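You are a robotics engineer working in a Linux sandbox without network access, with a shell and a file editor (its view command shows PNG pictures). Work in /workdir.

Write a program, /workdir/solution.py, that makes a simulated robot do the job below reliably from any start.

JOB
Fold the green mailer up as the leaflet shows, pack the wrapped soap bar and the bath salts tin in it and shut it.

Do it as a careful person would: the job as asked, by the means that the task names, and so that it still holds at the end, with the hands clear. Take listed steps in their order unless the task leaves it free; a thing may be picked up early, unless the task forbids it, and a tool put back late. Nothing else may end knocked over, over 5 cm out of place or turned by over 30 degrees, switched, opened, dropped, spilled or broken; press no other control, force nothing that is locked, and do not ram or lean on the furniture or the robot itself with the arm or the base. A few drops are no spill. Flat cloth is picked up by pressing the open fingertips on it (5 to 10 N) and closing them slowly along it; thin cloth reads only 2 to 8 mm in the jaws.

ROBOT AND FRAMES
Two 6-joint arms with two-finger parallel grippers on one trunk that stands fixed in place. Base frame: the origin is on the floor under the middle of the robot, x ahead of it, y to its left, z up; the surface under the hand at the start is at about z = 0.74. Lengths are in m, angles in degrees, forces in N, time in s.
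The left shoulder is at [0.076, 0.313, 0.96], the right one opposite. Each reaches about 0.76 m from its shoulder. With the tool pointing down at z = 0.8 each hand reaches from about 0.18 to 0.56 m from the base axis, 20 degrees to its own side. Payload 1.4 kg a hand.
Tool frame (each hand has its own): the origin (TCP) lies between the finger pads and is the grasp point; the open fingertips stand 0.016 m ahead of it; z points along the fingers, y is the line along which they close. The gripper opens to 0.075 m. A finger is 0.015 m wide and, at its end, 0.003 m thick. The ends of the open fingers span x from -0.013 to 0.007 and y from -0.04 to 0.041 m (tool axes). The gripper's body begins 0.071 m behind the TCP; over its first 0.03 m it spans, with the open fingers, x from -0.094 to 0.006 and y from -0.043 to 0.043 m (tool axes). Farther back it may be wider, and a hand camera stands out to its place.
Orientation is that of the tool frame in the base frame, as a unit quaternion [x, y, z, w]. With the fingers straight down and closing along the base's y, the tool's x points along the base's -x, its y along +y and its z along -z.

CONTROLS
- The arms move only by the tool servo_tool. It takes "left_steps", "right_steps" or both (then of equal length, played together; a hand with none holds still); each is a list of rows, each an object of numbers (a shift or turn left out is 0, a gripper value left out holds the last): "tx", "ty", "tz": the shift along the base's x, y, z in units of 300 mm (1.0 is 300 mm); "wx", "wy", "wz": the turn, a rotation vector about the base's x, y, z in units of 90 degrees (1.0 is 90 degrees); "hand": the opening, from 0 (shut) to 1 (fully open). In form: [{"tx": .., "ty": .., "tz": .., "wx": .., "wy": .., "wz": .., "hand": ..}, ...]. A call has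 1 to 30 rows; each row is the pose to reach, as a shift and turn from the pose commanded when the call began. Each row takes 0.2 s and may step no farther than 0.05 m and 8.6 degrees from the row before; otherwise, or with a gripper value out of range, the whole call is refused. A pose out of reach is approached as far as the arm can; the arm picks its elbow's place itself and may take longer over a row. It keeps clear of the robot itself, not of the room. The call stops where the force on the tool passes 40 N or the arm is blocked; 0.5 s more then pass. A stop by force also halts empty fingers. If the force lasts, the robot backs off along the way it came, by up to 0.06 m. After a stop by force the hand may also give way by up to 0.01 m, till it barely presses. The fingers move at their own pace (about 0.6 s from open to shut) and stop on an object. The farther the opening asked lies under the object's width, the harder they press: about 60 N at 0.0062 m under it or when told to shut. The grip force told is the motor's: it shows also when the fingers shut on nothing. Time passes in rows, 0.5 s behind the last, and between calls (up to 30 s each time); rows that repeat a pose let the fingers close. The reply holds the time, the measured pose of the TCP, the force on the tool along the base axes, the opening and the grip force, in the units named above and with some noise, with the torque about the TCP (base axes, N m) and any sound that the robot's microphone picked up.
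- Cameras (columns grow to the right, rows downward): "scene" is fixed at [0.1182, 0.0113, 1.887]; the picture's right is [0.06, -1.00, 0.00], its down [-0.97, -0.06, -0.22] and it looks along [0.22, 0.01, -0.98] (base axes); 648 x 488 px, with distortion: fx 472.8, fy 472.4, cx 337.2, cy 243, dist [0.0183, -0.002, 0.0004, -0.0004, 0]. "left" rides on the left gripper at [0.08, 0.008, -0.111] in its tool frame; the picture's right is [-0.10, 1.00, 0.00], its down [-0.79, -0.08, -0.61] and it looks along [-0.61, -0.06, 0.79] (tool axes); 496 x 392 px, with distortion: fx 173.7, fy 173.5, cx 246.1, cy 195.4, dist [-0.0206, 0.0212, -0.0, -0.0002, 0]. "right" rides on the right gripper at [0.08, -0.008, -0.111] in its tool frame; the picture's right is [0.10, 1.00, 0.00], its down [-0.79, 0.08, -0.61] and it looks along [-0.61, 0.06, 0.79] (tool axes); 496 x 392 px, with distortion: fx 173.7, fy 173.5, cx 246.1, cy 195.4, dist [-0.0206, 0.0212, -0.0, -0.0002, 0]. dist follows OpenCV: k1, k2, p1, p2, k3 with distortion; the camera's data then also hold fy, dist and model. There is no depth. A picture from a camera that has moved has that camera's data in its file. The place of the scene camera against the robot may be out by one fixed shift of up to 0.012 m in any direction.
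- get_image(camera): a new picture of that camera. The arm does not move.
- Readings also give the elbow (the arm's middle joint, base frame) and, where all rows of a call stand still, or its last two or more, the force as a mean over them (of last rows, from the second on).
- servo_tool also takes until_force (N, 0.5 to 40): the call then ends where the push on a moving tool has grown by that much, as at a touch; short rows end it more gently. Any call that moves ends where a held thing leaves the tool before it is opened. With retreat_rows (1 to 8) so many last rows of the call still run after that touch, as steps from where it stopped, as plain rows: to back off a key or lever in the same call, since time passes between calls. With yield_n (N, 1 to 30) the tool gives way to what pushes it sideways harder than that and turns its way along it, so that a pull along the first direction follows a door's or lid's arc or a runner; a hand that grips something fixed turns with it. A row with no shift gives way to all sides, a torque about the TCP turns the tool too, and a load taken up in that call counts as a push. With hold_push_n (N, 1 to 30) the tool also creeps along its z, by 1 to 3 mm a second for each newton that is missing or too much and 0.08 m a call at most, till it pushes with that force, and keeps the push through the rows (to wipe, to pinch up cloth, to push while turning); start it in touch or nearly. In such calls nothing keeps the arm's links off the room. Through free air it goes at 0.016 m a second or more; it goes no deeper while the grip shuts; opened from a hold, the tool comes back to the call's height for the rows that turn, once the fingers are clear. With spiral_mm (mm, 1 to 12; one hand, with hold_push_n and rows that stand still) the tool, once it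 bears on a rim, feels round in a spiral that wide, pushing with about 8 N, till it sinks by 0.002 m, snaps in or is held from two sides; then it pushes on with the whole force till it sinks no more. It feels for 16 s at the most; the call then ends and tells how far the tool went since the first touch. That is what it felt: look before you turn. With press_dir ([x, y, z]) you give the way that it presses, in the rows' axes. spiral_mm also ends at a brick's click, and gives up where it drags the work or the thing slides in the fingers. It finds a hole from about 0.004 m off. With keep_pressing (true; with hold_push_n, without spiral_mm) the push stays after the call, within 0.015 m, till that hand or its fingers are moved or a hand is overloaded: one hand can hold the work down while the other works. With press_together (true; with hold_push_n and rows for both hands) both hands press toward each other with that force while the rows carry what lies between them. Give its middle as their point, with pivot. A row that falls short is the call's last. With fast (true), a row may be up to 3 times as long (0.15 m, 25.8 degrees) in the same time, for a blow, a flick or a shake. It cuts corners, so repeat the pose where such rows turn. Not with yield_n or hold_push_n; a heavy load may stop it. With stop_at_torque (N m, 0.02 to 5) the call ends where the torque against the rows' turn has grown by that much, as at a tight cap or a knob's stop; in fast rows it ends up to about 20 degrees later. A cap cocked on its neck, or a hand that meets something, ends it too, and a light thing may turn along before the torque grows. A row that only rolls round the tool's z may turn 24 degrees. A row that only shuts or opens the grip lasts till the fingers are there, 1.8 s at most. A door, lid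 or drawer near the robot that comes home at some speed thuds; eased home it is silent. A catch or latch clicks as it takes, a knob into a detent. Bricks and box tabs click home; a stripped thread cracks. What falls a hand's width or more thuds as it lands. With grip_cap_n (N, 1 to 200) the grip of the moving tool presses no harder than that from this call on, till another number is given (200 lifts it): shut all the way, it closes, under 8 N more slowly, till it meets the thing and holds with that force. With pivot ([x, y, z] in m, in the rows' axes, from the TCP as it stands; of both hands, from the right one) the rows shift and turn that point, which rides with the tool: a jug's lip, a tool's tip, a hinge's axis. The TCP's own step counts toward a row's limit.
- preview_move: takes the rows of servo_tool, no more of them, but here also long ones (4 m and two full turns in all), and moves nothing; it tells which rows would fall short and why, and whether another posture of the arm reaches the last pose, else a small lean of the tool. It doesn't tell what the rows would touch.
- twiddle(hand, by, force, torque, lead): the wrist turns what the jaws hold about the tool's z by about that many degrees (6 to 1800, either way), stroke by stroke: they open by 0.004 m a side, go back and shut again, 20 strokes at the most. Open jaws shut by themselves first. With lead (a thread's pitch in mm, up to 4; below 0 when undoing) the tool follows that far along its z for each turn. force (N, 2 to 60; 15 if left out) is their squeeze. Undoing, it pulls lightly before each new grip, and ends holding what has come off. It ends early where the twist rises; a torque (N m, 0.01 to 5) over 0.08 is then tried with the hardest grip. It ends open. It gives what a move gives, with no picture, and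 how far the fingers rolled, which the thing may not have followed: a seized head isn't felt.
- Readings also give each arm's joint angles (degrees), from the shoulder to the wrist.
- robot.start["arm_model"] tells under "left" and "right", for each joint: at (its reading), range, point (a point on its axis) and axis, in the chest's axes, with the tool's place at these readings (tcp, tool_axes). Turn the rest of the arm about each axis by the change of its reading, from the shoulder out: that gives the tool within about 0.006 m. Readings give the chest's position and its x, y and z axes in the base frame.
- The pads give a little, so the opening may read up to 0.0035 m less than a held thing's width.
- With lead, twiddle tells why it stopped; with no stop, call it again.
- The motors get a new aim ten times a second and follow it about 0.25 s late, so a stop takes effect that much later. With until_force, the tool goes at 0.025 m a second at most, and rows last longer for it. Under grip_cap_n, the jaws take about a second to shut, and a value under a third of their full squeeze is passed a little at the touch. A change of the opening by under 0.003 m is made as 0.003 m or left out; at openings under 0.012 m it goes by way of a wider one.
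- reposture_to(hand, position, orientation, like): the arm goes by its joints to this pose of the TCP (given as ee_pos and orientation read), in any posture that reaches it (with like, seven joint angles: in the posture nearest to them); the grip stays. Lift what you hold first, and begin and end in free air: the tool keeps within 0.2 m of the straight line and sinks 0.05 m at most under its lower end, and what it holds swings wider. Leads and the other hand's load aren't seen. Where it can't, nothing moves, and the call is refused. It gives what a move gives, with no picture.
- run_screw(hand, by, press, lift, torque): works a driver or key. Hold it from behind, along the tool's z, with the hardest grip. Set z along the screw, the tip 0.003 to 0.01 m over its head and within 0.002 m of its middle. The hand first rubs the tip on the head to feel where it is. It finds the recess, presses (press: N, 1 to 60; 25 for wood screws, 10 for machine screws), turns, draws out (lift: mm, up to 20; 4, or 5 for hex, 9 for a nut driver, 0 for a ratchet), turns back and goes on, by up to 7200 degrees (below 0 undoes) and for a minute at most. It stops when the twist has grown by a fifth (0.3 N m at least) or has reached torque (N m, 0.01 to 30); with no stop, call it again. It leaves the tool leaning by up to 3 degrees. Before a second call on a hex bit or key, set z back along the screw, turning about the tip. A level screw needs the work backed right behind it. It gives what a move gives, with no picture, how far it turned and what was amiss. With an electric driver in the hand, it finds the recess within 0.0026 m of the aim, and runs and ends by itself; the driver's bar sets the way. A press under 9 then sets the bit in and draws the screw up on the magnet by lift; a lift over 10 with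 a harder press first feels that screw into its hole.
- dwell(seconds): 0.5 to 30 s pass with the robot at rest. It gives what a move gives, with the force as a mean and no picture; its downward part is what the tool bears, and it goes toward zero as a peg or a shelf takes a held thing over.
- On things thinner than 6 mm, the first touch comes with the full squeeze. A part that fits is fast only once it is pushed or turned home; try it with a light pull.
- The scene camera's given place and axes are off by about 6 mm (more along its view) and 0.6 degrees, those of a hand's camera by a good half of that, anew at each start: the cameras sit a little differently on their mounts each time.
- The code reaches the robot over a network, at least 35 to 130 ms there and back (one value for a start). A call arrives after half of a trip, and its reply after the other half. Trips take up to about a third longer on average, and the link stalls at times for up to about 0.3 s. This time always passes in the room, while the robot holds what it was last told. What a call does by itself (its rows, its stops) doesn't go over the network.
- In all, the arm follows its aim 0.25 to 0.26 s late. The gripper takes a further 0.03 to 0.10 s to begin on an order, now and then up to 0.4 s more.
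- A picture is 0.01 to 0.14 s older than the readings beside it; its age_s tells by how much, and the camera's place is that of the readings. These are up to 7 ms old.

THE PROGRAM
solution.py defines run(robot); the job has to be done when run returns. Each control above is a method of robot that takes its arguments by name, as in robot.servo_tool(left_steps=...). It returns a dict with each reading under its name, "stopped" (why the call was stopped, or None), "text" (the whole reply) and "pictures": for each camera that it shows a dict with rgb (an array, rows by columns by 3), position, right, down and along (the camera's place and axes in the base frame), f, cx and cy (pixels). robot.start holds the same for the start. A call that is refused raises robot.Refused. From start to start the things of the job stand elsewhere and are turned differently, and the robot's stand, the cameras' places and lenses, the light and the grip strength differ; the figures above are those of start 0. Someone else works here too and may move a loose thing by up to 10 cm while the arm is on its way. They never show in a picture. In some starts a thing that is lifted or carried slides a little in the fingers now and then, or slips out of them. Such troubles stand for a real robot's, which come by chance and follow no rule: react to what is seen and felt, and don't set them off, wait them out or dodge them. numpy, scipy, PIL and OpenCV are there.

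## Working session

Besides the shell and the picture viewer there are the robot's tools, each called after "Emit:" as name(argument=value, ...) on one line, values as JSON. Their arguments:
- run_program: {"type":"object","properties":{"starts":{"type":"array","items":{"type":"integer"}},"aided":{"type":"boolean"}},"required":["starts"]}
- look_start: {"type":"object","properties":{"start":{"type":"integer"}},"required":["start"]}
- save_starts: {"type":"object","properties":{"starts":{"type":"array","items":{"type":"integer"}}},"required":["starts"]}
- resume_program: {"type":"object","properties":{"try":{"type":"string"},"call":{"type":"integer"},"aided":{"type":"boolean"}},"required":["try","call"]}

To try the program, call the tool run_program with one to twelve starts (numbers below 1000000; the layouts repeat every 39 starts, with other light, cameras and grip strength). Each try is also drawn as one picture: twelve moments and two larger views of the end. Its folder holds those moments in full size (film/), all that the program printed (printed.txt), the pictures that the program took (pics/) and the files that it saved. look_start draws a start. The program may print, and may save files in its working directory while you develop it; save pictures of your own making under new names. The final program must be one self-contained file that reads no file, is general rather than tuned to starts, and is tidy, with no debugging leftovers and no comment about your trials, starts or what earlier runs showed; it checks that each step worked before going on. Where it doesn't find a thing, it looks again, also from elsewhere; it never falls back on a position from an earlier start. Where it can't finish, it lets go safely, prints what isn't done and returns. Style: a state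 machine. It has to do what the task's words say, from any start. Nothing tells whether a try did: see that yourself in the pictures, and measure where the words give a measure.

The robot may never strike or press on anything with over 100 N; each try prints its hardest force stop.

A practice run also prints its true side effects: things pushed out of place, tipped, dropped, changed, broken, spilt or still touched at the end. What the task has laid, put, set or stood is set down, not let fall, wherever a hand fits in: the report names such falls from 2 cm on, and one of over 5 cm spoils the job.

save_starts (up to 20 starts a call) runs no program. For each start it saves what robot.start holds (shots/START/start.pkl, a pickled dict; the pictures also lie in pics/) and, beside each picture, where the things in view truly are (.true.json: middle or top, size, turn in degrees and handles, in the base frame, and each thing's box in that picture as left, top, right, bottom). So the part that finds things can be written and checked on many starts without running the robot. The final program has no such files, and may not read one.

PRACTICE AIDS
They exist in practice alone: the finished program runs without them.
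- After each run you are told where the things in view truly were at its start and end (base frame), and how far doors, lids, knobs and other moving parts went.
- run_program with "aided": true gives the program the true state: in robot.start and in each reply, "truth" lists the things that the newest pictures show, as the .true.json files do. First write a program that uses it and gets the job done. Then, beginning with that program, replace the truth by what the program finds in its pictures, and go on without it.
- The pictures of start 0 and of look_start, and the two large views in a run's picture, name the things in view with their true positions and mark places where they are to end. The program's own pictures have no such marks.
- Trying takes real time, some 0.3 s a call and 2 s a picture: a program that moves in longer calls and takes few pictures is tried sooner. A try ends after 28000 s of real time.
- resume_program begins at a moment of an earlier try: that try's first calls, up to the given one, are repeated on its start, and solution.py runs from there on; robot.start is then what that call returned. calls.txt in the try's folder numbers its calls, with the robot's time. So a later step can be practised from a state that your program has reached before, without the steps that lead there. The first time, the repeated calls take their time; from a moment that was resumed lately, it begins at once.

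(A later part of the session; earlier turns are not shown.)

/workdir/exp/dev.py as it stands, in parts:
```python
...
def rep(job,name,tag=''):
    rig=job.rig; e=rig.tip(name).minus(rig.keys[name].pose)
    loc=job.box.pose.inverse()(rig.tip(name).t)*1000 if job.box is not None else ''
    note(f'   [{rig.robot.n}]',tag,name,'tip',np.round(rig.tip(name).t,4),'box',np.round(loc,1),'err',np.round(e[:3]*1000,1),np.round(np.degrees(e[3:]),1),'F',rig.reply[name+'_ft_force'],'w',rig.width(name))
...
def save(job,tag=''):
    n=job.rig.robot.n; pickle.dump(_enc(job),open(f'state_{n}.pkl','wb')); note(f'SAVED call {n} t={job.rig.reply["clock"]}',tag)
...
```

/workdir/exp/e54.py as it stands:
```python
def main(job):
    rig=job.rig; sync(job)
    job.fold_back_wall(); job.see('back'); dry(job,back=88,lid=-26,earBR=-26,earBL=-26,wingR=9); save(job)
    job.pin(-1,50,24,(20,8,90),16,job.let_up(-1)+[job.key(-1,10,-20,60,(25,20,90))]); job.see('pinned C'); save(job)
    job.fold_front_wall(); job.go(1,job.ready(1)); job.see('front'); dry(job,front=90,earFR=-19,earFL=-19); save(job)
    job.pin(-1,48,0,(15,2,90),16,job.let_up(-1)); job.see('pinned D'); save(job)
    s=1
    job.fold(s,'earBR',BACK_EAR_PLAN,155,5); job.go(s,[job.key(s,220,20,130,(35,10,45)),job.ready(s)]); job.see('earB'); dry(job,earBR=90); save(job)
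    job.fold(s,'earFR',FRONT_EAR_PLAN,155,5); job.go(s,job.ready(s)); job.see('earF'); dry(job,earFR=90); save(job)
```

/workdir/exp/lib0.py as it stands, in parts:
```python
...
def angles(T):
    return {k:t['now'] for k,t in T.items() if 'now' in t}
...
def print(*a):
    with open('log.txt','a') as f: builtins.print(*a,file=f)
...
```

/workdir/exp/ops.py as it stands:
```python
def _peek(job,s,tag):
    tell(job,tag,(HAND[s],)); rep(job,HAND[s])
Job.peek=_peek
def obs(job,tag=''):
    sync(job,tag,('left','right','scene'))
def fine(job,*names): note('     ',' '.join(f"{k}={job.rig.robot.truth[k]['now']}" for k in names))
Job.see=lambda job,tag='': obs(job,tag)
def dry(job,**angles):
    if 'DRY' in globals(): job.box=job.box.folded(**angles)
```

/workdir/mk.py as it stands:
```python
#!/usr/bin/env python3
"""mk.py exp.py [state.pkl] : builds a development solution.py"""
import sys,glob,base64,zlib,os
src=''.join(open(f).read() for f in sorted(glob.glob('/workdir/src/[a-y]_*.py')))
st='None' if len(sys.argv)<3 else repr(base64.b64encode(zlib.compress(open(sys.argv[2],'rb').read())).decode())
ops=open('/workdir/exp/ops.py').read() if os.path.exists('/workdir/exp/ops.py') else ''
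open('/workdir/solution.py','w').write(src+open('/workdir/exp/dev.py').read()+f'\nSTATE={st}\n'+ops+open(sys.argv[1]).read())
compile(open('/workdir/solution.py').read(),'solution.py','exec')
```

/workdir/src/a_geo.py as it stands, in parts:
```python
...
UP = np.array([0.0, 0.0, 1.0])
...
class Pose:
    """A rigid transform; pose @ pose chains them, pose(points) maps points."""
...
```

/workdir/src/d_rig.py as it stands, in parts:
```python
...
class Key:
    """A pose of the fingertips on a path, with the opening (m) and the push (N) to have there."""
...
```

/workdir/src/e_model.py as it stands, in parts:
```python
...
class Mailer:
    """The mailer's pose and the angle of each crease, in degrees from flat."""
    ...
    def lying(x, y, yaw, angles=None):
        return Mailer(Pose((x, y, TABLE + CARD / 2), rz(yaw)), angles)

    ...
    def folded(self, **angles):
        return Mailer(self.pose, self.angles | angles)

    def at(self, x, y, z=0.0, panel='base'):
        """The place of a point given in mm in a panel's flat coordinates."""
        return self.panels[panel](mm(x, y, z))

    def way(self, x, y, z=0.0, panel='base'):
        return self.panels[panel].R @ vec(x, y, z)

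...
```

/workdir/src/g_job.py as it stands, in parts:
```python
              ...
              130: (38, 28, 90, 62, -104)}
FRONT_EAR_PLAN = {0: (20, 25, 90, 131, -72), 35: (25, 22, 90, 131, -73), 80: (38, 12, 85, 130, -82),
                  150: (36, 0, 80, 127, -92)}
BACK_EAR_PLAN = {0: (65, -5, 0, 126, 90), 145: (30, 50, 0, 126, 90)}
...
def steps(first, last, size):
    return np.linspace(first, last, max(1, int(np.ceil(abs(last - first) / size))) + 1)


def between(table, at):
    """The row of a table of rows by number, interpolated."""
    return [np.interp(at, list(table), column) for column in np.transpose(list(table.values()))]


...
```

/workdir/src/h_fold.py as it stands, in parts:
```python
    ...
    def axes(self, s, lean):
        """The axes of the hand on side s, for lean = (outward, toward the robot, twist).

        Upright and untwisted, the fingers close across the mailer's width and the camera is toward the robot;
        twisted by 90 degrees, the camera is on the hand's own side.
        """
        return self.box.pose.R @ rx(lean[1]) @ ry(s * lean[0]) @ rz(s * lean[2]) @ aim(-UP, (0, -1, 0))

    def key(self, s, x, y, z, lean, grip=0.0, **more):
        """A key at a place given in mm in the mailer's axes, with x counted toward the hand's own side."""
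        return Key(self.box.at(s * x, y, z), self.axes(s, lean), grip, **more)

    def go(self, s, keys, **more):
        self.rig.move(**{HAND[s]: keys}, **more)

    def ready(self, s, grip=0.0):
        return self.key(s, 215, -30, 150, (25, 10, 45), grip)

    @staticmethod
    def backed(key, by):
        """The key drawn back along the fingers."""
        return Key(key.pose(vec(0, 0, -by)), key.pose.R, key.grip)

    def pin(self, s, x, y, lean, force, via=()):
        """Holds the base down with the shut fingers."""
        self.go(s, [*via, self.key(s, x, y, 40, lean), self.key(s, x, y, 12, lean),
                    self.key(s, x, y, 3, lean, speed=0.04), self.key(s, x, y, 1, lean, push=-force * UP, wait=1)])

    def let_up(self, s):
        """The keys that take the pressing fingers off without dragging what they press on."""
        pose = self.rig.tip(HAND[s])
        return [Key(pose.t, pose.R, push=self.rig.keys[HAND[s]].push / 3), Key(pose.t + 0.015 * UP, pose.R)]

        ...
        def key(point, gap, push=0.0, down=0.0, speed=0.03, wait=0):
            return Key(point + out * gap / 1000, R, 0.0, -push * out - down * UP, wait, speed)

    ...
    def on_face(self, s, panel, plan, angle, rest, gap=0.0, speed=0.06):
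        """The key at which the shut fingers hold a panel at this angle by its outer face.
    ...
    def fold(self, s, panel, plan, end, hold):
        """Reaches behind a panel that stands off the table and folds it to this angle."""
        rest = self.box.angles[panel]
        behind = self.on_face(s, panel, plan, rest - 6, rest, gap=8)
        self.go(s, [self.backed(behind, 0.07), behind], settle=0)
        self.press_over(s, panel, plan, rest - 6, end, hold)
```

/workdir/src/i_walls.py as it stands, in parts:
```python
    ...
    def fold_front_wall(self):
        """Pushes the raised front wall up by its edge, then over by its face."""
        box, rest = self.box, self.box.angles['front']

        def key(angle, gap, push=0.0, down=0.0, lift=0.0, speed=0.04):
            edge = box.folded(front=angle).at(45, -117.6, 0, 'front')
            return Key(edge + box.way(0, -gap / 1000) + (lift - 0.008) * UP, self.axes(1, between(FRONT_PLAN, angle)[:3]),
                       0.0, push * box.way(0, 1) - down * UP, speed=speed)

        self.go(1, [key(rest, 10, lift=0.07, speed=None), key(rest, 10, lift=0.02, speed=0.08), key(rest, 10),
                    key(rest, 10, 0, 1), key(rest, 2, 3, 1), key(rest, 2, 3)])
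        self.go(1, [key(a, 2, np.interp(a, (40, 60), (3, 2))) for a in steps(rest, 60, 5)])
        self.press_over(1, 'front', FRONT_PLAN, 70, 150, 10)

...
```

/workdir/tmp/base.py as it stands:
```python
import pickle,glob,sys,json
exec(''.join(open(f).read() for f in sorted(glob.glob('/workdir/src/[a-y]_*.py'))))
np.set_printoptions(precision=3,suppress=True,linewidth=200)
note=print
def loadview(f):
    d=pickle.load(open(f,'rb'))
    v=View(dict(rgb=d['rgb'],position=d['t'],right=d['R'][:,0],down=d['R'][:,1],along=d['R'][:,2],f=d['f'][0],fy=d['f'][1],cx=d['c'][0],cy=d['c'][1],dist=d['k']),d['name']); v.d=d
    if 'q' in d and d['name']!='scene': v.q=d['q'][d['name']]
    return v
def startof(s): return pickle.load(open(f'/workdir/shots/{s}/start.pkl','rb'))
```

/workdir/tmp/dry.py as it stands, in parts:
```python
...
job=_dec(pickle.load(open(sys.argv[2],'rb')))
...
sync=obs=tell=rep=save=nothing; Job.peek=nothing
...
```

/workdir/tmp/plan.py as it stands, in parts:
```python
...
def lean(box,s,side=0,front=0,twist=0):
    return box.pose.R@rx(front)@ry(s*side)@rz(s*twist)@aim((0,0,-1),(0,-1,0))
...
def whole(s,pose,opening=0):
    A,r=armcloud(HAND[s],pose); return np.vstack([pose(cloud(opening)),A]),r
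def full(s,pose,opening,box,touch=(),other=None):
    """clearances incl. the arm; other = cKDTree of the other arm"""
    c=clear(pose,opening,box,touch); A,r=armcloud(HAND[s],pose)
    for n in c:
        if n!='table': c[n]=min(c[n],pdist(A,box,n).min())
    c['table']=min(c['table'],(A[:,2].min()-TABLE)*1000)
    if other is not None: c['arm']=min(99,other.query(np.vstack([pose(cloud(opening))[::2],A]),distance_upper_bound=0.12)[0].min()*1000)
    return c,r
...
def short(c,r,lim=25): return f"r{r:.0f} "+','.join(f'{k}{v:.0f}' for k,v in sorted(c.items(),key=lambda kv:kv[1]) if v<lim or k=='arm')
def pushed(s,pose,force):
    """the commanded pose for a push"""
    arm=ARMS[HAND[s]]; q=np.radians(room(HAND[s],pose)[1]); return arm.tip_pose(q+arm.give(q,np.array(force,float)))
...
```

```bash
cd /workdir && python3 - <<'E'
s=open('src/h_fold.py').read()
s=s.replace('''        self.go(s, [self.backed(behind, 0.07), behind], settle=0)''','''        start = self.raised(behind, 0.07) if behind.pose.R[2, 2] < -0.7 else self.backed(behind, 0.07)
        self.go(s, [start, behind], settle=0)''')
s=s.replace('''    def pin(self''','''    @staticmethod
    def raised(key, by):
        return Key(key.pose.t + by * UP, key.pose.R, key.grip)

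    def pin(self''')
open('src/h_fold.py','w').write(s)
E
sed -i 's/job.pin(-1,48,0,(15,2,90),16,job.let_up(-1))/job.pin(-1,48,-18,(8,12,0),16,job.let_up(-1)+[job.key(-1,45,5,95,(15,8,90)),job.key(-1,48,-18,95,(8,12,0))])/' exp/e54.py
python3 tmp/dry.py exp/e54.py runs/055_start8/state_76.pkl | tail -12; ./mk.py exp/e54.py runs/055_start8/state_76.pkl
```

```text
press_over:809 r rows 12 room 22@2 arm 28@0 !!! 
main:5 r rows 8 room 33@0  
pin:756 l rows 26 room 51@19  lid3@0 wingL3@0
fold:816 r rows 16 room 22@13  earBR0@15
press_over:804 r rows 25 room 22@4  wingR-1@14 earBR6@0
press_over:809 r rows 13 room 26@1  wingR-1@9
main:8 r rows 8 room 39@0  
fold:816 r rows 14 room 8@13  
press_over:804 r rows 24 room 8@0 arm 56@23 earFR-1@6 front4@23
press_over:809 r rows 13 room 29@11 arm 56@0 front4@0
main:9 r rows 7 room 31@0  
time 78
```

Emit:
resume_program(try="055_start8", call=76, aided=true)

```text
start 8: the program ran to its end; ended at 189 s after 38 calls; force stops 0; side effects: pillow box is still touched; picture: runs/070_start8/film.png
truly, at the start (base frame, m): green mailer middle [0.437, -0.01, 0.741], turned -93.0 degrees; wrapped soap bar middle [0.572, 0.149, 0.749], turned -123.0 degrees; green mailer inside top [0.441, -0.011, 0.742], turned -93.0 degrees; bath salts tin middle [0.582, -0.338, 0.749], turned 94.0 degrees; green mailer left inner wall middle [0.447, 0.178, 0.741], turned to 0.0 degrees (shut 90.0, open 0.0); green mailer left wall top middle [0.445, 0.145, 0.741], turned to 0.0 degrees (shut 90.0, open 0.0); green mailer right inner wall middle [0.428, -0.198, 0.741], turned to 0.0 degrees (shut 90.0, open 0.0); green mailer left front ear middle [0.358, 0.107, 0.741], turned to -0.0 degrees (shut 90.0, open 0.0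); green mailer left outer wall middle [0.443, 0.111, 0.741], turned to -0.0 degrees (shut 90.0, open 0.0); green mailer right wall top middle [0.43, -0.165, 0.741], turned to 0.0 degrees (shut 90.0, open 0.0)
truly, at the end (base frame, m): green mailer middle [0.389, 0.003, 0.741], turned -79.0 degrees; wrapped soap bar middle [0.558, 0.168, 0.749], turned -155.0 degrees; green mailer inside top [0.393, 0.004, 0.742], turned -79.0 degrees; bath salts tin middle [0.582, -0.338, 0.749], turned 94.0 degrees; green mailer left outer wall middle [0.367, 0.123, 0.741], turned to 0.0 degrees (shut 90.0, open 0.0); green mailer front wall middle [0.317, -0.01, 0.766], turned to 54.0 degrees (shut 90.0, open 0.0); green mailer left front ear middle [0.297, 0.101, 0.765], turned to -0.0 degrees (shut 90.0, open 0.0); green mailer back wall middle [0.446, 0.014, 0.772], turned to 87.5 degrees (shut 90.0, open 0.0); green mailer left wall top middle [0.361, 0.156, 0.741], turned to 0.0 degrees (shut 90.0, open 0.0); green mailer left back ear middle [0.442, 0.122, 0.77], turned to -41.4 degrees (shut 90.0, open 0.0); green mailer left inner wall middle [0.355, 0.188, 0.741], turned to -0.0 degrees (shut 90.0, open 0.0); green mailer lid middle [0.478, 0.02, 0.848], turned to -32.9 degrees (shut 90.0, open 0.0); green mailer left lid wing middle [0.459, 0.124, 0.849], turned to 1.1 degrees (shut 90.0, open 0.0); green mailer right front ear middle [0.339, -0.122, 0.765], turned to 1.3 degrees (shut 90.0, open 0.0); green mailer right outer wall middle [0.412, -0.117, 0.741], turned to 0.0 degrees (shut 90.0, open 0.0); green mailer right back ear middle [0.481, -0.089, 0.77], turned to -41.2 degrees (shut 90.0, open 0.0)
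truly, parts that move: green mailer left inner wall turns from 90 (shut) to 0 (open) degrees: 0 at the start, 0 to 0 on the way, -0 at the end; green mailer left wall top turns from 90 (shut) to 0 (open) degrees: 0 at the start, 0 to 0 on the way, 0 at the end; green mailer right inner wall turns from 90 (shut) to 0 (open) degrees: 0 at the start, -0.1 to 0 on the way, -0.1 at the end; green mailer left front ear turns from 90 (shut) to 0 (open) degrees: -0 at the start, -0 to -0 on the way, -0 at the end; green mailer left outer wall turns from 90 (shut) to 0 (open) degrees: -0 at the start, -0 to 0.1 on the way, 0 at the end; green mailer right wall top turns from 90 (shut) to 0 (open) degrees: 0 at the start, -0.1 to 0 on the way, -0 at the end; green mailer right front ear turns from 90 (shut) to 0 (open) degrees: -0 at the start, -0 to 1.4 on the way, 1.3 at the end; green mailer right outer wall turns from 90 (shut) to 0 (open) degrees: -0 at the start, -0 to 0.4 on the way, 0 at the end
```

```bash
cd /workdir && ./lg
```

```text
== /workdir/runs/070_start8
[77]  M [0.368, 0.005, 0.741] yaw -93.0 tilt 0 front=15 lid=23 wingR=0
[81] gripped M [0.369, 0.005, 0.741] yaw -93.0 tilt 0 front=15 back=2 lid=35 wingR=30
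   [81]  right tip [ 0.517  -0.107   0.7827] box [ 93.9 159.5  41.7] err [-2.3 -1.3 -4.9] [ 0.   1.1 -0.4] F [-0.5, -0.5, 0.7] w 0.0012
[86] back over M [0.371, 0.008, 0.741] yaw -91.0 tilt 0 front=15 back=152 lid=-56 earBR=-34 wingR=22 wingL=1
   [86]  right tip [ 0.3507 -0.094   0.8292] box [92.3 -7.3 88.2] err [ 5.5  0.5 18.5] [ 2.4 -4.2  0.8] F [-4.7, -8.1, 12.1] w 0.0012
[93] back M [0.371, 0.008, 0.741] yaw -91.0 tilt 0 front=15 back=90 lid=-32 earBR=-41 wingR=10 earBL=-41
SAVED call 93 t=148.1 
[97] pinned C M [0.369, 0.009, 0.741] yaw -91.0 tilt 0 front=15 back=89 lid=-32 earBR=-41 wingR=10 earBL=-41 wingL=1
SAVED call 97 t=152.1 
[104] pressed front 150 M [0.39, 0.003, 0.741] yaw -80.0 tilt 0 front=78 back=88 lid=-33 earFR=1 earBL=-41 wingL=1
   [104]  right tip [ 0.3329 -0.0713  0.7594] box [ 74.  -29.9  18.4] err [ -9.7 -11.6 -16.3] [-2.6  3.1 -0.8] F [0.9, 1.0, -4.6] w 0.0
[110] front M [0.39, 0.003, 0.741] yaw -80.0 tilt 0 front=54 back=88 lid=-33 earFR=1 earBR=-41 earBL=-41 wingL=1
SAVED call 110 t=181.8 
[114] pinned D M [0.389, 0.003, 0.741] yaw -79.0 tilt 0 front=54 back=88 lid=-33 earFR=1 earBR=-41 earBL=-41 wingL=1
SAVED call 114 t=188.4 
Traceback (most recent call last):
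  File "solution.py", line 954, in run
    try: main(job)
         ~~~~^^^^^
  File "solution.py", line 987, in main
    job.fold(s,'earBR',BACK_EAR_PLAN,155,5); job.go(s,[job.key(s,220,20,130,(35,10,45)),job.ready(s)]); job.see('earB'); dry(job,earBR=90); save(job)
    ~~~~~~~~^^^^^^^^^^^^^^^^^^^^^^^^^^^^^^^
  File "solution.py", line 816, in fold
    self.go(s, [start, behind], settle=0)
    ~~~~~~~^^^^^^^^^^^^^^^^^^^^^^^^^^^^^^
  File "solution.py", line 740, in go
    self.rig.move(**{HAND[s]: keys}, **more)
    ~~~~~~~~~~~~~^^^^^^^^^^^^^^^^^^^^^^^^^^^
  File "solution.py", line 358, in move
    orders = {name: self.orders(name, r + r[-1:] * settle) for name, r in rows.items()}
                    ~~~~~~~~~~~^^^^^^^^^^^^^^^^^^^^^^^^^^^
  File "solution.py", line 346, in orders
    raise Trouble(f'the {name} hand cannot reach {np.round(pose.t, 3)}')
<run_path>.Trouble: the right hand cannot reach [ 0.49  -0.161  0.812]

SAVED call 114 t=188.4 end
```

```bash
cd /workdir && cat runs/070_start8/calls.txt | tail -40 | cut -c1-100; ./last 3 0.9 '*' 9
```

```text
75 109.3 s get_image
76 109.3 s get_image
77 109.4 s get_image
78 114.2 s servo_tool
79 116.2 s servo_tool
80 118.2 s servo_tool
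81 118.2 s get_image
82 123.6 s servo_tool
83 124.6 s servo_tool
84 125.6 s servo_tool
85 126.5 s servo_tool
86 126.6 s get_image
87 139.2 s dwell
88 141.8 s servo_tool
89 144.6 s servo_tool
90 148.1 s servo_tool
91 148.2 s get_image
92 148.2 s get_image
93 148.3 s get_image
94 152.1 s servo_tool
95 152.2 s get_image
96 152.2 s get_image
97 152.3 s get_image
98 156.7 s servo_tool
99 159.5 s servo_tool
100 162.7 s servo_tool
101 163.7 s servo_tool
102 164.6 s servo_tool
103 165.6 s servo_tool
104 165.6 s get_image
105 176.2 s dwell
106 179.4 s servo_tool
107 181.8 s servo_tool
108 181.8 s get_image
109 181.9 s get_image
110 181.9 s get_image
111 188.4 s servo_tool
112 188.4 s get_image
113 188.5 s get_image
114 188.6 s get_image
```

View /workdir/tmp/m.png

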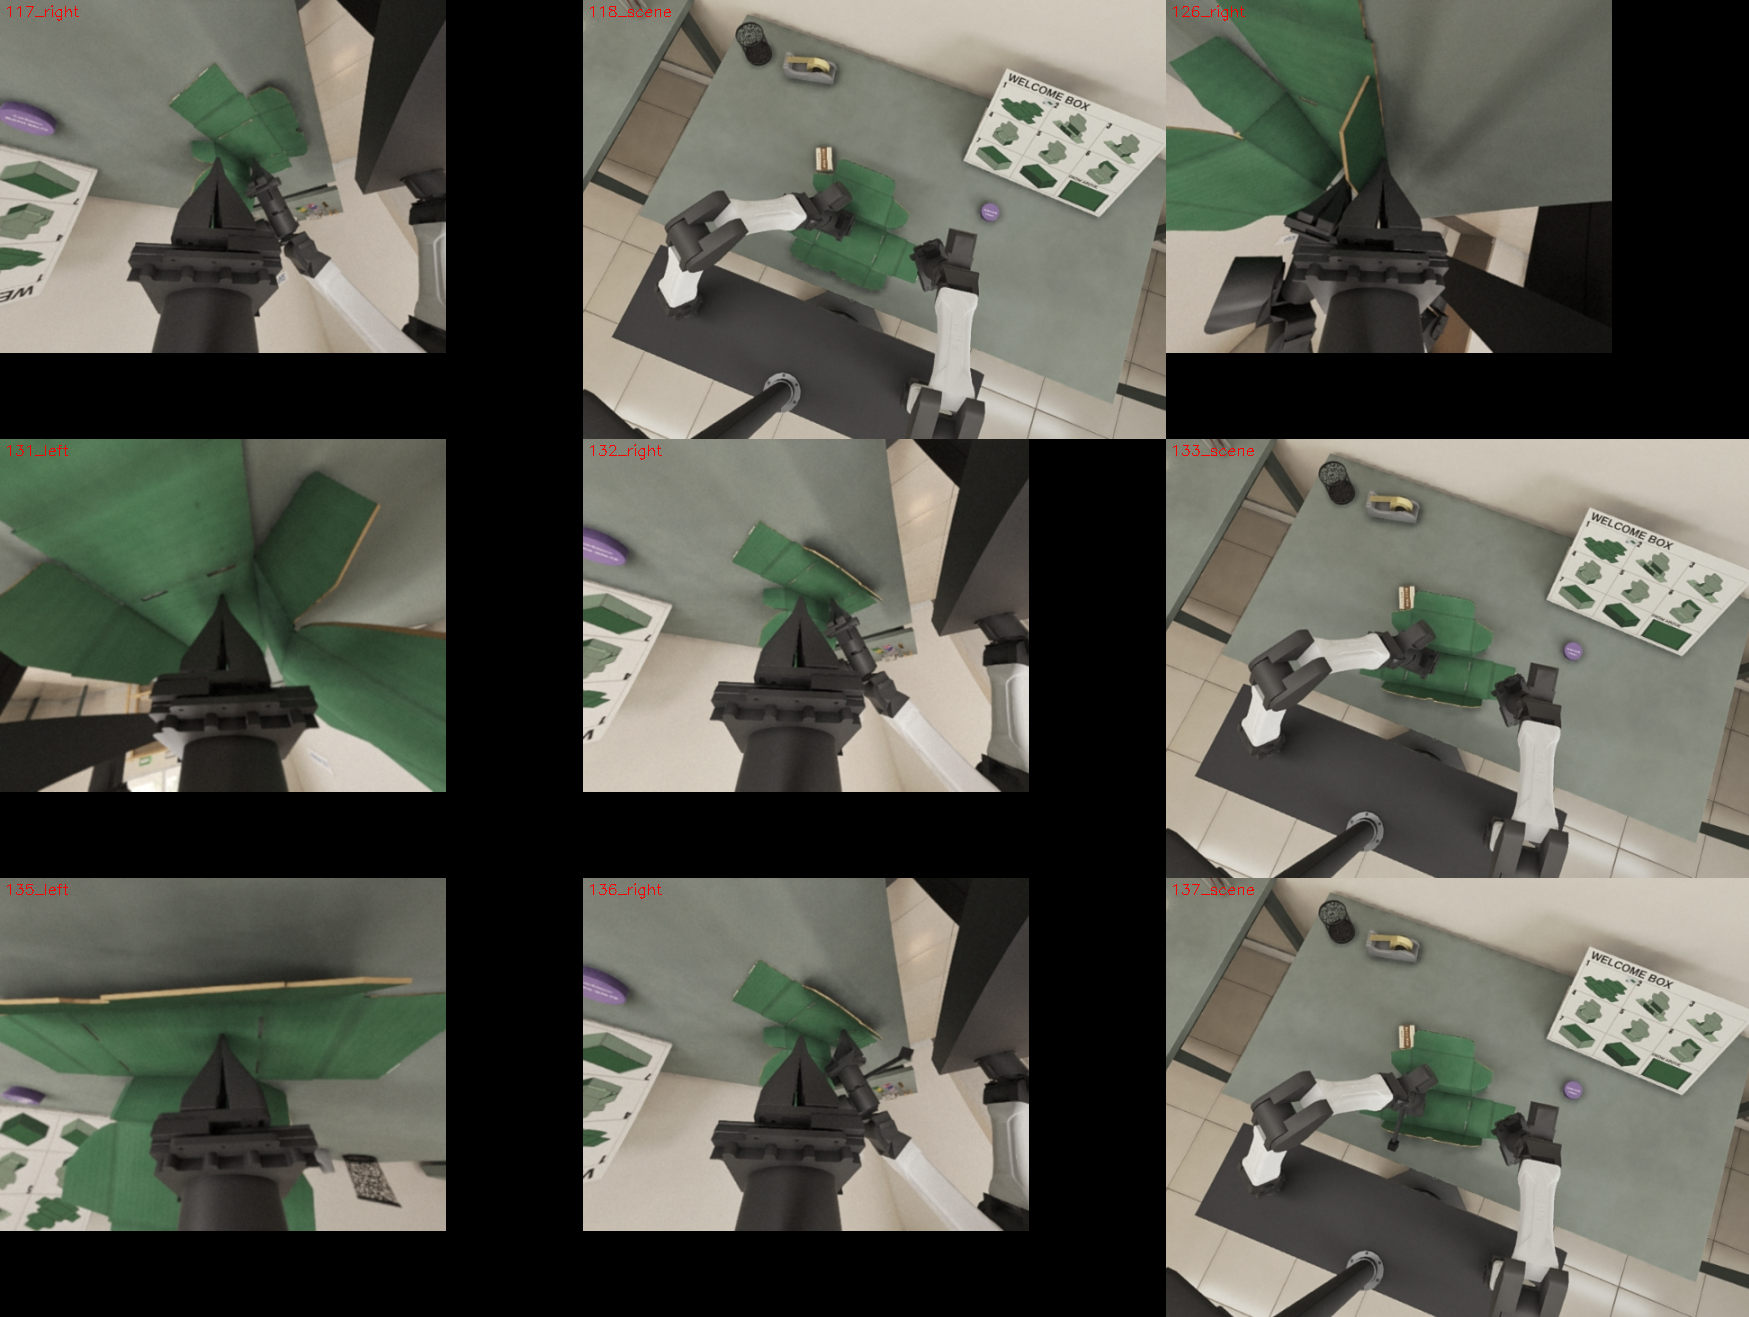

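```bash
cd /workdir && cat > exp/e55.py <<'E'
def main(job):
    rig=job.rig; box=job.box; rest=box.angles['front']
    def pk(tag): job.peek(1,tag); rep(job,'left')
    def key(angle, gap, push=0.0, down=0.0, lift=0.0, speed=0.04):
        edge = box.folded(front=angle).at(45, -117.6, 0, 'front')
        return Key(edge + box.way(0, -gap / 1000) + (lift - 0.008) * UP, job.axes(1, between(FRONT_PLAN, angle)[:3]),
                   0.0, push * box.way(0, 1) - down * UP, speed=speed)
    pk('start')
    job.go(1, [key(rest, 10, lift=0.07, speed=None), key(rest, 10, lift=0.02, speed=0.08), key(rest, 10),
                key(rest, 10, 0, 1), key(rest, 2, 3, 1), key(rest, 2, 3)]); pk('in')
    job.go(1, [key(a, 2, 3) for a in steps(rest, 40, 5)]); pk('40')
    job.go(1, [key(a, 2, np.interp(a, (40, 60), (3, 2))) for a in steps(45, 60, 5)]); pk('60')
    for a in (70,80,90,105,120,135,150):
        job.go(1,job.on_face(1,'front',FRONT_PLAN,a,rest)); pk(str(a))
E
./mk.py exp/e55.py runs/070_start8/state_97.pkl
```

```text
(no output)
```

Emit:
resume_program(try="070_start8", call=97, aided=true)

```text
start 8: the program ran to its end; ended at 169 s after 21 calls; force stops 0; side effects: pillow box is still touched; pillow box front is still touched; pillow box right front ear is still touched; picture: runs/071_start8/film.png
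truly, at the start (base frame, m): green mailer middle [0.437, -0.01, 0.741], turned -93.0 degrees; wrapped soap bar middle [0.572, 0.149, 0.749], turned -123.0 degrees; green mailer inside top [0.441, -0.011, 0.742], turned -93.0 degrees; bath salts tin middle [0.582, -0.338, 0.749], turned 94.0 degrees; green mailer left inner wall middle [0.447, 0.178, 0.741], turned to 0.0 degrees (shut 90.0, open 0.0); green mailer left wall top middle [0.445, 0.145, 0.741], turned to 0.0 degrees (shut 90.0, open 0.0); green mailer right inner wall middle [0.428, -0.198, 0.741], turned to 0.0 degrees (shut 90.0, open 0.0); green mailer left front ear middle [0.358, 0.107, 0.741], turned to -0.0 degrees (shut 90.0, open 0.0); green mailer left outer wall middle [0.443, 0.111, 0.741], turned to -0.0 degrees (shut 90.0, open 0.0); green mailer right wall top middle [0.43, -0.165, 0.741], turned to 0.0 degrees (shut 90.0, open 0.0)
truly, at the end (base frame, m): green mailer middle [0.387, 0.004, 0.741], turned -81.0 degrees; wrapped soap bar middle [0.558, 0.168, 0.749], turned -155.0 degrees; green mailer inside top [0.391, 0.004, 0.742], turned -81.0 degrees; bath salts tin middle [0.582, -0.338, 0.749], turned 94.0 degrees; green mailer right front ear middle [0.345, -0.117, 0.77], turned to 2.1 degrees (shut 90.0, open 0.0); green mailer left outer wall middle [0.369, 0.124, 0.741], turned to 0.0 degrees (shut 90.0, open 0.0); green mailer front wall middle [0.327, -0.006, 0.771], turned to 80.6 degrees (shut 90.0, open 0.0); green mailer back wall middle [0.444, 0.012, 0.772], turned to 88.1 degrees (shut 90.0, open 0.0); green mailer right outer wall middle [0.406, -0.117, 0.741], turned to 0.0 degrees (shut 90.0, open 0.0); green mailer left front ear middle [0.31, 0.106,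 0.77], turned to -0.0 degrees (shut 90.0, open 0.0); green mailer left wall top middle [0.364, 0.157, 0.741], turned to 0.0 degrees (shut 90.0, open 0.0); green mailer right wall top middle [0.411, -0.15, 0.741], turned to -0.0 degrees (shut 90.0, open 0.0); green mailer left lid wing middle [0.46, 0.122, 0.849], turned to 1.1 degrees (shut 90.0, open 0.0); green mailer lid middle [0.476, 0.017, 0.848], turned to -32.8 degrees (shut 90.0, open 0.0); green mailer left inner wall middle [0.359, 0.19, 0.741], turned to -0.0 degrees (shut 90.0, open 0.0); green mailer right inner wall middle [0.416, -0.182, 0.741], turned to -0.0 degrees (shut 90.0, open 0.0)
truly, parts that move: green mailer left inner wall turns from 90 (shut) to 0 (open) degrees: 0 at the start, 0 to 0 on the way, -0 at the end; green mailer left wall top turns from 90 (shut) to 0 (open) degrees: 0 at the start, 0 to 0 on the way, 0 at the end; green mailer right inner wall turns from 90 (shut) to 0 (open) degrees: 0 at the start, -0.1 to 0 on the way, -0 at the end; green mailer left front ear turns from 90 (shut) to 0 (open) degrees: -0 at the start, -0 to -0 on the way, -0 at the end; green mailer left outer wall turns from 90 (shut) to 0 (open) degrees: -0 at the start, -0 to 0.1 on the way, 0 at the end; green mailer right wall top turns from 90 (shut) to 0 (open) degrees: 0 at the start, -0.1 to 0 on the way, -0 at the end; green mailer front wall turns from 90 (shut) to 0 (open) degrees: 15.2 at the start, 14.6 to 97.9 on the way, 80.6 at the end; green mailer right lid wing turns from 90 (shut) to 0 (open) degrees: 0.5 at the start, 0.5 to 29.6 on the way, 9.7 at the end
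```

```bash
cd /workdir && ./lg; ./last 4 0.7 '*right' 12
```

```text
== /workdir/runs/071_start8
[98] start M [0.369, 0.009, 0.741] yaw -91.0 tilt 0 front=15 back=89 lid=-32 earBR=-41 wingR=10 earBL=-41 wingL=1
   [98]  right tip [ 0.3206 -0.2153  0.8909] box [218.4 -37.2 149.9] err [ 0.9 -0.5 -0.1] [ 0.2  0.1 -0.5] F [3.8, 0.0, 0.6] w 0.0
   [98]  left tip [0.3886 0.0534 0.7413] box [-52.5  21.5   0.3] err [-4.5  3.7 -0.7] [0.6 0.8 0.2] F [-0.7, 0.3, 20.0] w 0.0
[100] in M [0.37, 0.009, 0.741] yaw -91.0 tilt 0 front=15 back=89 lid=-32 earBR=-41 wingL=1
   [100]  right tip [ 0.2439 -0.0422  0.7479] box [  48.  -119.9    6.9] err [-2.6 -2.9 -1.2] [-0.6  0.2 -0.1] F [-6.1, -3.0, 1.9] w 0.0
   [100]  left tip [0.3889 0.0533 0.7411] box [-52.5  21.8   0.1] err [-4.2  3.6 -0.9] [0.7 0.8 0.2] F [-1.2, 1.5, 19.7] w 0.0
[102] 40 M [0.37, 0.009, 0.741] yaw -91.0 tilt 0 front=36 back=89 lid=-32 earBR=-41 wingL=1
   [102]  right tip [ 0.2548 -0.0434  0.7697] box [  48.9 -108.9   28.7] err [-3.9 -3.7 -2.8] [-0.9  1.  -0.1] F [-1.8, 3.2, -1.8] w 0.0
   [102]  left tip [0.3891 0.0531 0.7411] box [-52.3  22.    0.1] err [-4.   3.4 -0.9] [0.7 0.7 0.1] F [-1.5, 1.0, 19.7] w 0.0
[104] 60 M [0.372, 0.008, 0.741] yaw -90.0 tilt 0 front=48 back=89 lid=-32 earBR=-41 wingL=1
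   [104]  right tip [ 0.2673 -0.0466  0.7811] box [ 51.6 -96.4  40.1] err [-7.8 -6.3 -5.2] [-1.7  1.5 -0.3] F [-1.6, 4.0, -1.1] w 0.0
   [104]  left tip [0.3897 0.0526 0.7413] box [-51.8  22.5   0.3] err [-3.5  3.  -0.7] [0.5 0.6 0.2] F [-0.3, 1.2, 19.8] w 0.0
[106] 70 M [0.38, 0.005, 0.741] yaw -85.0 tilt 0 front=48 back=89 lid=-33 earBR=-41 wingL=1
   [106]  right tip [ 0.2798 -0.0579  0.7844] box [ 62.5 -83.4  43.4] err [-7.1 -1.  -2.4] [-0.6  1.2  0.2] F [-3.7, 2.3, 1.6] w 0.0
   [106]  left tip [0.392  0.0517 0.7412] box [-51.   24.8   0.2] err [-1.2  2.1 -0.8] [0.3 0.  0.2] F [-0.9, 0.1, 17.8] w 0.0
[108] 80 M [0.383, 0.004, 0.741] yaw -84.0 tilt 0 front=50 back=88 lid=-33 earBR=-41 wingL=1
   [108]  right tip [ 0.2863 -0.0614  0.7856] box [ 65.7 -76.8  44.6] err [-8.8 -3.8 -4. ] [-1.3  1.9  0.4] F [-2.4, 2.4, 1.4] w 0.0
   [108]  left tip [0.3927 0.0515 0.7412] box [-50.8  25.6   0.2] err [-0.5  1.9 -0.8] [ 0.3 -0.2  0.2] F [-1.4, -0.6, 18.4] w 0.0
[110] 90 M [0.384, 0.004, 0.741] yaw -83.0 tilt 0 front=63 back=88 lid=-33 wingL=1
   [110]  right tip [ 0.2996 -0.0605  0.7895] box [ 64.3 -63.5  48.5] err [-4.1 -2.2 -1.5] [-0.5  0.9  0.2] F [-1.5, 1.6, 0.2] w 0.0
   [110]  left tip [0.393  0.0515 0.7412] box [-50.8  25.9   0.2] err [-0.2  1.8 -0.8] [ 0.2 -0.3  0.2] F [-0.6, 0.9, 17.6] w 0.0
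[112] 105 M [0.384, 0.004, 0.741] yaw -83.0 tilt 0 front=77 back=88 lid=-33 earBR=-41 wingL=1
   [112]  right tip [ 0.3159 -0.0621  0.7878] box [ 65.4 -47.2  46.8] err [-0.7 -3.3 -1.6] [-0.9  0.3 -0.4] F [-3.2, 0.9, 2.8] w 0.0
   [112]  left tip [0.393  0.0515 0.7412] box [-50.8  25.9   0.2] err [-0.2  1.8 -0.8] [ 0.2 -0.3  0.2] F [-0.7, -0.1, 19.2] w 0.0
[114] 120 M [0.385, 0.004, 0.741] yaw -83.0 tilt 0 front=84 back=88 lid=-33 earBR=-41 wingL=1
   [114]  right tip [ 0.323  -0.0642  0.7794] box [ 67.2 -40.1  38.4] err [-5.5 -5.1 -5.4] [-1.1  1.2 -0.3] F [-2.2, 1.2, 4.6] w 0.0
   [114]  left tip [0.3931 0.0515 0.7412] box [-50.8  26.    0.2] err [-0.1  1.8 -0.8] [ 0.2 -0.3  0.2] F [0.0, 0.2, 19.5] w 0.0
[116] 135 M [0.385, 0.004, 0.741] yaw -83.0 tilt 0 front=98 back=88 lid=-33 earBR=-41 wingR=10 wingL=1
   [116]  right tip [ 0.3298 -0.0653  0.7687] box [ 68.1 -33.3  27.7] err [-8.9 -5.8 -8.8] [-1.3  2.3  0.2] F [-2.6, 0.7, 5.2] w 0.0
   [116]  left tip [0.3931 0.0515 0.7412] box [-50.8  26.    0.2] err [-0.1  1.8 -0.8] [ 0.2 -0.3  0.2] F [-1.7, 0.9, 19.5] w 0.0
[118] 150 M [0.387, 0.004, 0.741] yaw -81.0 tilt 0 front=81 back=88 lid=-33 earFR=2 earBR=-41 wingR=10 wingL=1
   [118]  right tip [ 0.3306 -0.0697  0.7532] box [ 72.4 -32.2  12.2] err [-16.4  -9.9 -14.9] [-2.4  3.4 -0.1] F [-5.9, -1.1, 4.0] w 0.0
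   [118]  left tip [0.3939 0.0514 0.7408] box [-50.8  26.8  -0.2] err [ 0.8  1.8 -1.2] [ 0.4 -0.5  0.2] F [0.0, 0.0, 19.2] w 0.0
SAVED call 118 t=168.7 end
```

View /workdir/tmp/m.png

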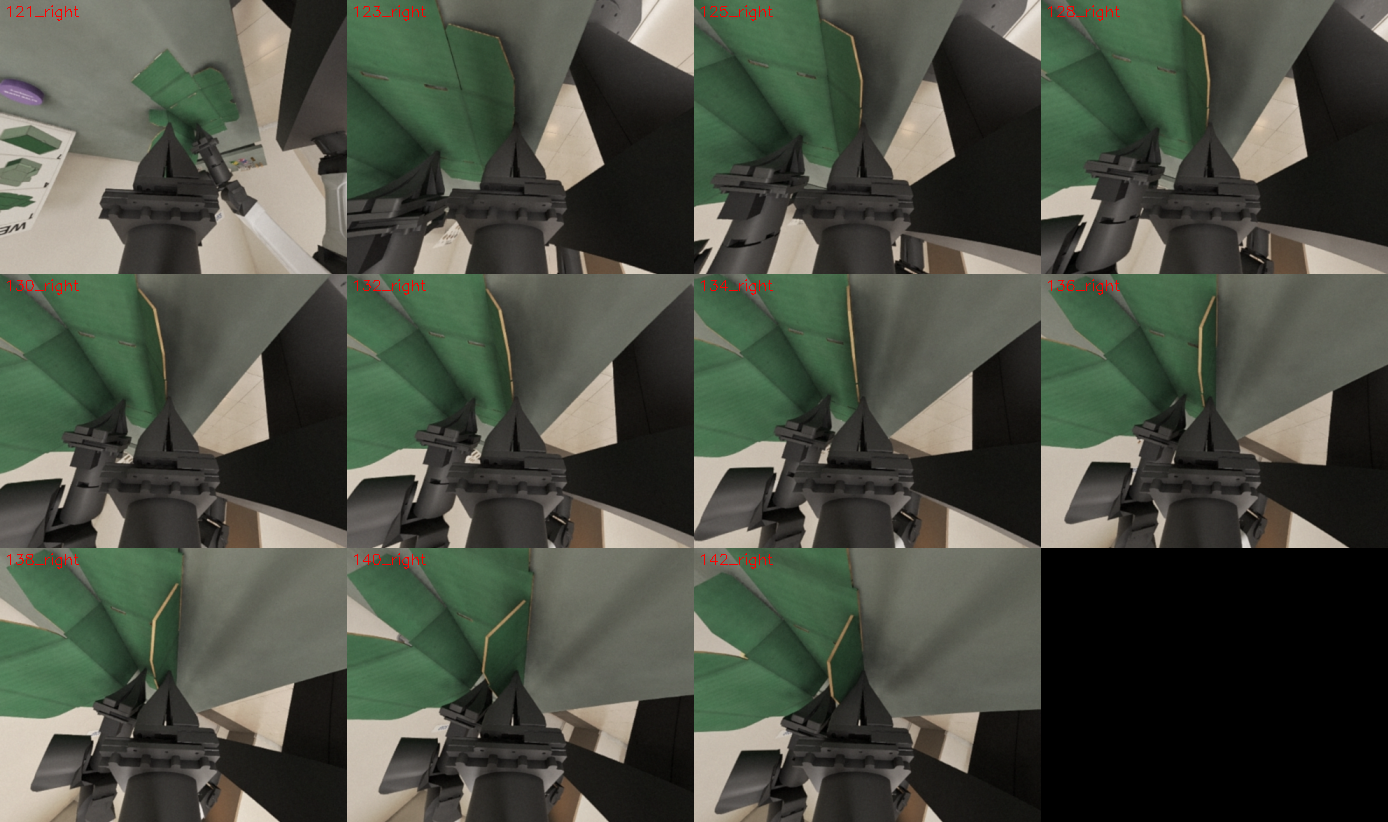

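```bash
cd /workdir && cat > tmp/p5.py <<'E'
exec(open('/workdir/tmp/plan.py').read())
B=Mailer.lying(0.37,0,-90).folded(back=88,lid=-32,earBR=-41,earBL=-41,wingR=9)
def st(a): return B.folded(front=a,earFR=-max(0,a-136)*2,earFL=-max(0,a-136)*2)
pins={}
for P in ((10,24,25,8,90),(10,24,32,8,90),(20,24,25,8,90),(20,24,32,8,90),(30,24,25,8,90),(30,24,32,8,90),(20,25,32,5,90),(20,24,30,8,75),(20,24,30,8,105)):
    x,y,side,fr,tw=P
    p=Pose(B.at(-x,y,1),lean(B,-1,side,fr,tw)); c,r=full(-1,p,0,st(150))
    pc=pushed(-1,p,(0,0,-18)); print(P,short(c,r))
    pins[P]=cKDTree(np.vstack([whole(-1,p)[0],whole(-1,pc)[0]]))
for a,opts in ((18,[(30,14,4,90),(30,25,4,90),(30,32,4,90),(45,25,4,90),(45,32,4,100)]),(48,[(30,25,14,90),(30,35,14,90),(45,35,14,90),(45,35,20,100)]),(95,[(30,35,25,90),(45,35,25,90),(45,42,25,90),(45,38,25,105)]),(125,[(45,42,30,90),(62,42,30,90),(62,42,30,105)]),(150,[(45,42,35,90),(62,42,35,90),(62,42,35,105),(62,45,38,75)])):
    m=st(a)
    for x,side,fr,tw in opts:
        p=Pose(m.at(x,-106,-8,'front') if a>60 else m.at(x,-117.6,0,'front')+B.way(0,-0.004,-0.008),lean(B,1,side,fr,tw))
        c,r=full(1,p,0,m,('front',)); c.pop('front'); print(a,(x,side,fr,tw),short(c,r,15),[round(full(1,p,0,m,('front',),t)[0]['arm']) for t in pins.values()])
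E
python3 tmp/p5.py
```

```text
(10, 24, 25, 8, 90) r34 lid3,front5,back6,table15
(10, 24, 32, 8, 90) r31 lid-1,back2,front4,table13,wingL21
(20, 24, 25, 8, 90) r33 lid3,front5,back6,table15,wingL23
(20, 24, 32, 8, 90) r31 lid-1,back2,front4,table13,wingL14,earBL23
(30, 24, 25, 8, 90) r32 lid3,front5,back6,wingL15,table15,earBL23
(30, 24, 32, 8, 90) r30 lid-1,back2,front4,wingL6,table13,earBL14,earFL25
(20, 25, 32, 5, 90) r32 lid-1,back-1,front7,wingL10,table14,earBL22
(20, 24, 30, 8, 75) r33 lid-0,back0,front5,wingL8,earBL14,table15,earFL23
(20, 24, 30, 8, 105) r30 front4,lid4,back9,table13
18 (30, 14, 4, 90) r24  [4, 16, 8, 23, 15, 27, 29, 26, 14]
18 (30, 25, 4, 90) r20  [28, 32, 32, 34, 33, 37, 41, 49, 23]
18 (30, 32, 4, 90) r17  [34, 37, 36, 42, 39, 45, 47, 55, 23]
18 (45, 25, 4, 90) r18  [34, 39, 36, 41, 39, 45, 46, 54, 22]
18 (45, 32, 4, 100) r8  [47, 53, 50, 57, 54, 60, 63, 69, 39]
48 (30, 25, 14, 90) r18  [28, 35, 33, 41, 38, 44, 45, 56, 31]
48 (30, 35, 14, 90) r14  [29, 37, 34, 44, 41, 51, 47, 57, 40]
48 (45, 35, 14, 90) r13  [39, 49, 46, 53, 53, 57, 58, 65, 46]
48 (45, 35, 20, 100) r10  [40, 51, 47, 58, 55, 66, 61, 67, 60]
95 (30, 35, 25, 90) r14  [18, 30, 26, 33, 32, 35, 36, 28, 13]
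95 (45, 35, 25, 90) r13  [31, 34, 33, 36, 35, 40, 43, 42, 23]
95 (45, 42, 25, 90) r11  [32, 35, 35, 38, 37, 44, 45, 43, 28]
95 (45, 38, 25, 105) r11  [33, 41, 39, 45, 43, 49, 52, 43, 29]
125 (45, 42, 30, 90) r11  [13, 16, 15, 22, 19, 30, 27, 40, 20]
125 (62, 42, 30, 90) r10  [18, 27, 25, 36, 33, 45, 40, 47, 35]
125 (62, 42, 30, 105) r9  [26, 34, 31, 41, 38, 49, 46, 56, 38]
150 (45, 42, 35, 90) r11  [5, 9, 7, 15, 13, 24, 19, 33, 16]
150 (62, 42, 35, 90) r10  [11, 21, 19, 30, 28, 39, 33, 39, 32]
150 (62, 42, 35, 105) r9  [21, 29, 26, 36, 33, 44, 41, 51, 34]
150 (62, 45, 38, 75) r10  [16, 27, 25, 37, 34, 45, 38, 36, 37]
```

```bash
cd /workdir && python3 - <<'E'
s=open('src/g_job.py').read()
a=s.index('FRONT_PLAN'); b=s.index('FRONT_EAR_PLAN')
s=s[:a]+'''FRONT_PLAN = {10: (22, 6, 90, 40, -108), 45: (30, 16, 90, 40, -108), 90: (36, 25, 95, 42, -108),
              125: (42, 30, 105, 62, -106)}
'''+s[b:]
open('src/g_job.py','w').write(s)
s=open('src/i_walls.py').read()
s=s.replace("at(45, -117.6, 0, 'front')","at(40, -117.6, 0, 'front')").replace("push * box.way(0, 1) - down * UP","push * box.way(0, 1, 0.5 * (angle > rest)) - down * UP")
s=s.replace("(3, 2))) for a in steps(rest, 60, 5)])","(3, 2.5))) for a in steps(rest, 60, 5)])\n        self.peek(1, '60')")
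open('src/i_walls.py','w').write(s)
E
cat > exp/e56.py <<'E'
def main(job):
    rig=job.rig; sync(job)
    job.pin(-1,25,24,(26,8,90),20,job.let_up(-1)+[job.key(-1,10,-20,60,(25,20,90))]); job.see('pinned C'); save(job)
    job.fold_front_wall(); job.go(1,job.ready(1)); job.see('front'); dry(job,front=90,earFR=-19,earFL=-19); save(job)
    job.pin(-1,48,-18,(8,12,0),16,job.let_up(-1)+[job.key(-1,45,5,95,(15,8,90)),job.key(-1,48,-18,95,(8,12,0))]); job.see('pinned D'); save(job)
    s=1
    job.fold(s,'earBR',BACK_EAR_PLAN,155,5); job.go(s,[job.key(s,220,20,130,(35,10,45)),job.ready(s)]); job.see('earB'); dry(job,earBR=90); save(job)
    job.fold(s,'earFR',FRONT_EAR_PLAN,155,5); job.go(s,job.ready(s)); job.see('earF'); dry(job,earFR=90); save(job)
E
python3 tmp/dry.py exp/e56.py runs/070_start8/state_93.pkl; ./mk.py exp/e56.py runs/070_start8/state_93.pkl
```

```text
pin:756 l rows 11 room 40@0  lid0@10 back6@10
fold_front_wall:857 r rows 17 room 7@13 arm 28@16 !!! 
fold_front_wall:859 r rows 10 room 13@2 arm 28@0 !!! 
press_over:804 r rows 12 room 18@8 arm 27@11 !!! 
press_over:809 r rows 12 room 18@2 arm 27@0 !!! 
main:4 r rows 8 room 25@0  
pin:756 l rows 26 room 51@18  lid0@0 wingL4@24 back6@0
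fold:816 r rows 16 room 22@13  earBR2@15
press_over:804 r rows 27 room 22@6  wingR-1@15 earBR7@0
press_over:809 r rows 13 room 28@1  wingR0@9
main:7 r rows 8 room 42@0  
fold:816 r rows 14 room 8@13  
press_over:804 r rows 24 room 9@0 arm 57@23 earFR-1@7 front4@23
press_over:809 r rows 13 room 31@11 arm 57@0 front4@0
main:8 r rows 7 room 34@0  
time 55
```

Emit:
resume_program(try="070_start8", call=93, aided=true)

```text
start 8: the program ran to its end; ended at 232 s after 42 calls; force stops 0; side effects: pillow box is still touched; picture: runs/072_start8/film.png
truly, at the start (base frame, m): green mailer middle [0.437, -0.01, 0.741], turned -93.0 degrees; wrapped soap bar middle [0.572, 0.149, 0.749], turned -123.0 degrees; green mailer inside top [0.441, -0.011, 0.742], turned -93.0 degrees; bath salts tin middle [0.582, -0.338, 0.749], turned 94.0 degrees; green mailer left inner wall middle [0.447, 0.178, 0.741], turned to 0.0 degrees (shut 90.0, open 0.0); green mailer left wall top middle [0.445, 0.145, 0.741], turned to 0.0 degrees (shut 90.0, open 0.0); green mailer right inner wall middle [0.428, -0.198, 0.741], turned to 0.0 degrees (shut 90.0, open 0.0); green mailer left front ear middle [0.358, 0.107, 0.741], turned to -0.0 degrees (shut 90.0, open 0.0); green mailer left outer wall middle [0.443, 0.111, 0.741], turned to -0.0 degrees (shut 90.0, open 0.0); green mailer right wall top middle [0.43, -0.165, 0.741], turned to 0.0 degrees (shut 90.0, open 0.0)
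truly, at the end (base frame, m): green mailer middle [0.372, 0.012, 0.741], turned -89.0 degrees; wrapped soap bar middle [0.558, 0.168, 0.749], turned -155.0 degrees; green mailer inside top [0.376, 0.012, 0.742], turned -89.0 degrees; bath salts tin middle [0.582, -0.338, 0.749], turned 94.0 degrees; green mailer front wall middle [0.312, 0.011, 0.771], turned to 82.5 degrees (shut 90.0, open 0.0); green mailer left outer wall middle [0.37, 0.134, 0.741], turned to 0.0 degrees (shut 90.0, open 0.0); green mailer left front ear middle [0.297, 0.12, 0.768], turned to -32.6 degrees (shut 90.0, open 0.0); green mailer back wall middle [0.43, 0.012, 0.772], turned to 84.9 degrees (shut 90.0, open 0.0); green mailer left wall top middle [0.37, 0.167, 0.741], turned to 0.0 degrees (shut 90.0, open 0.0); green mailer left back ear middle [0.445, 0.12, 0.769], turned to -41.3 degrees (shut 90.0, open 0.0); green mailer left inner wall middle [0.37, 0.2, 0.741], turned to -0.0 degrees (shut 90.0, open 0.0); green mailer right front ear middle [0.337, -0.079, 0.773], turned to 86.3 degrees (shut 90.0, open 0.0); green mailer lid middle [0.467, 0.013, 0.846], turned to -33.4 degrees (shut 90.0, open 0.0); green mailer left lid wing middle [0.466, 0.119, 0.847], turned to 1.1 degrees (shut 90.0, open 0.0); green mailer right inner wall middle [0.374, -0.176, 0.741], turned to -0.0 degrees (shut 90.0, open 0.0); green mailer right outer wall middle [0.373, -0.11, 0.741], turned to -0.0 degrees (shut 90.0, open 0.0)
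truly, parts that move: green mailer left inner wall turns from 90 (shut) to 0 (open) degrees: 0 at the start, 0 to 0 on the way, -0 at the end; green mailer left wall top turns from 90 (shut) to 0 (open) degrees: 0 at the start, 0 to 0 on the way, 0 at the end; green mailer right inner wall turns from 90 (shut) to 0 (open) degrees: 0 at the start, -0.1 to 0 on the way, -0 at the end; green mailer left front ear turns from 90 (shut) to 0 (open) degrees: -0 at the start, -59.8 to -0 on the way, -32.6 at the end; green mailer left outer wall turns from 90 (shut) to 0 (open) degrees: -0 at the start, -0 to 0.1 on the way, 0 at the end; green mailer right wall top turns from 90 (shut) to 0 (open) degrees: 0 at the start, -0.1 to 0.1 on the way, 0.1 at the end; green mailer front wall turns from 90 (shut) to 0 (open) degrees: 15.2 at the start, 15.2 to 157.8 on the way, 82.5 at the end; green mailer right lid wing turns from 90 (shut) to 0 (open) degrees: 0.5 at the start, 0.5 to 29.6 on the way, 9.7 at the end
```

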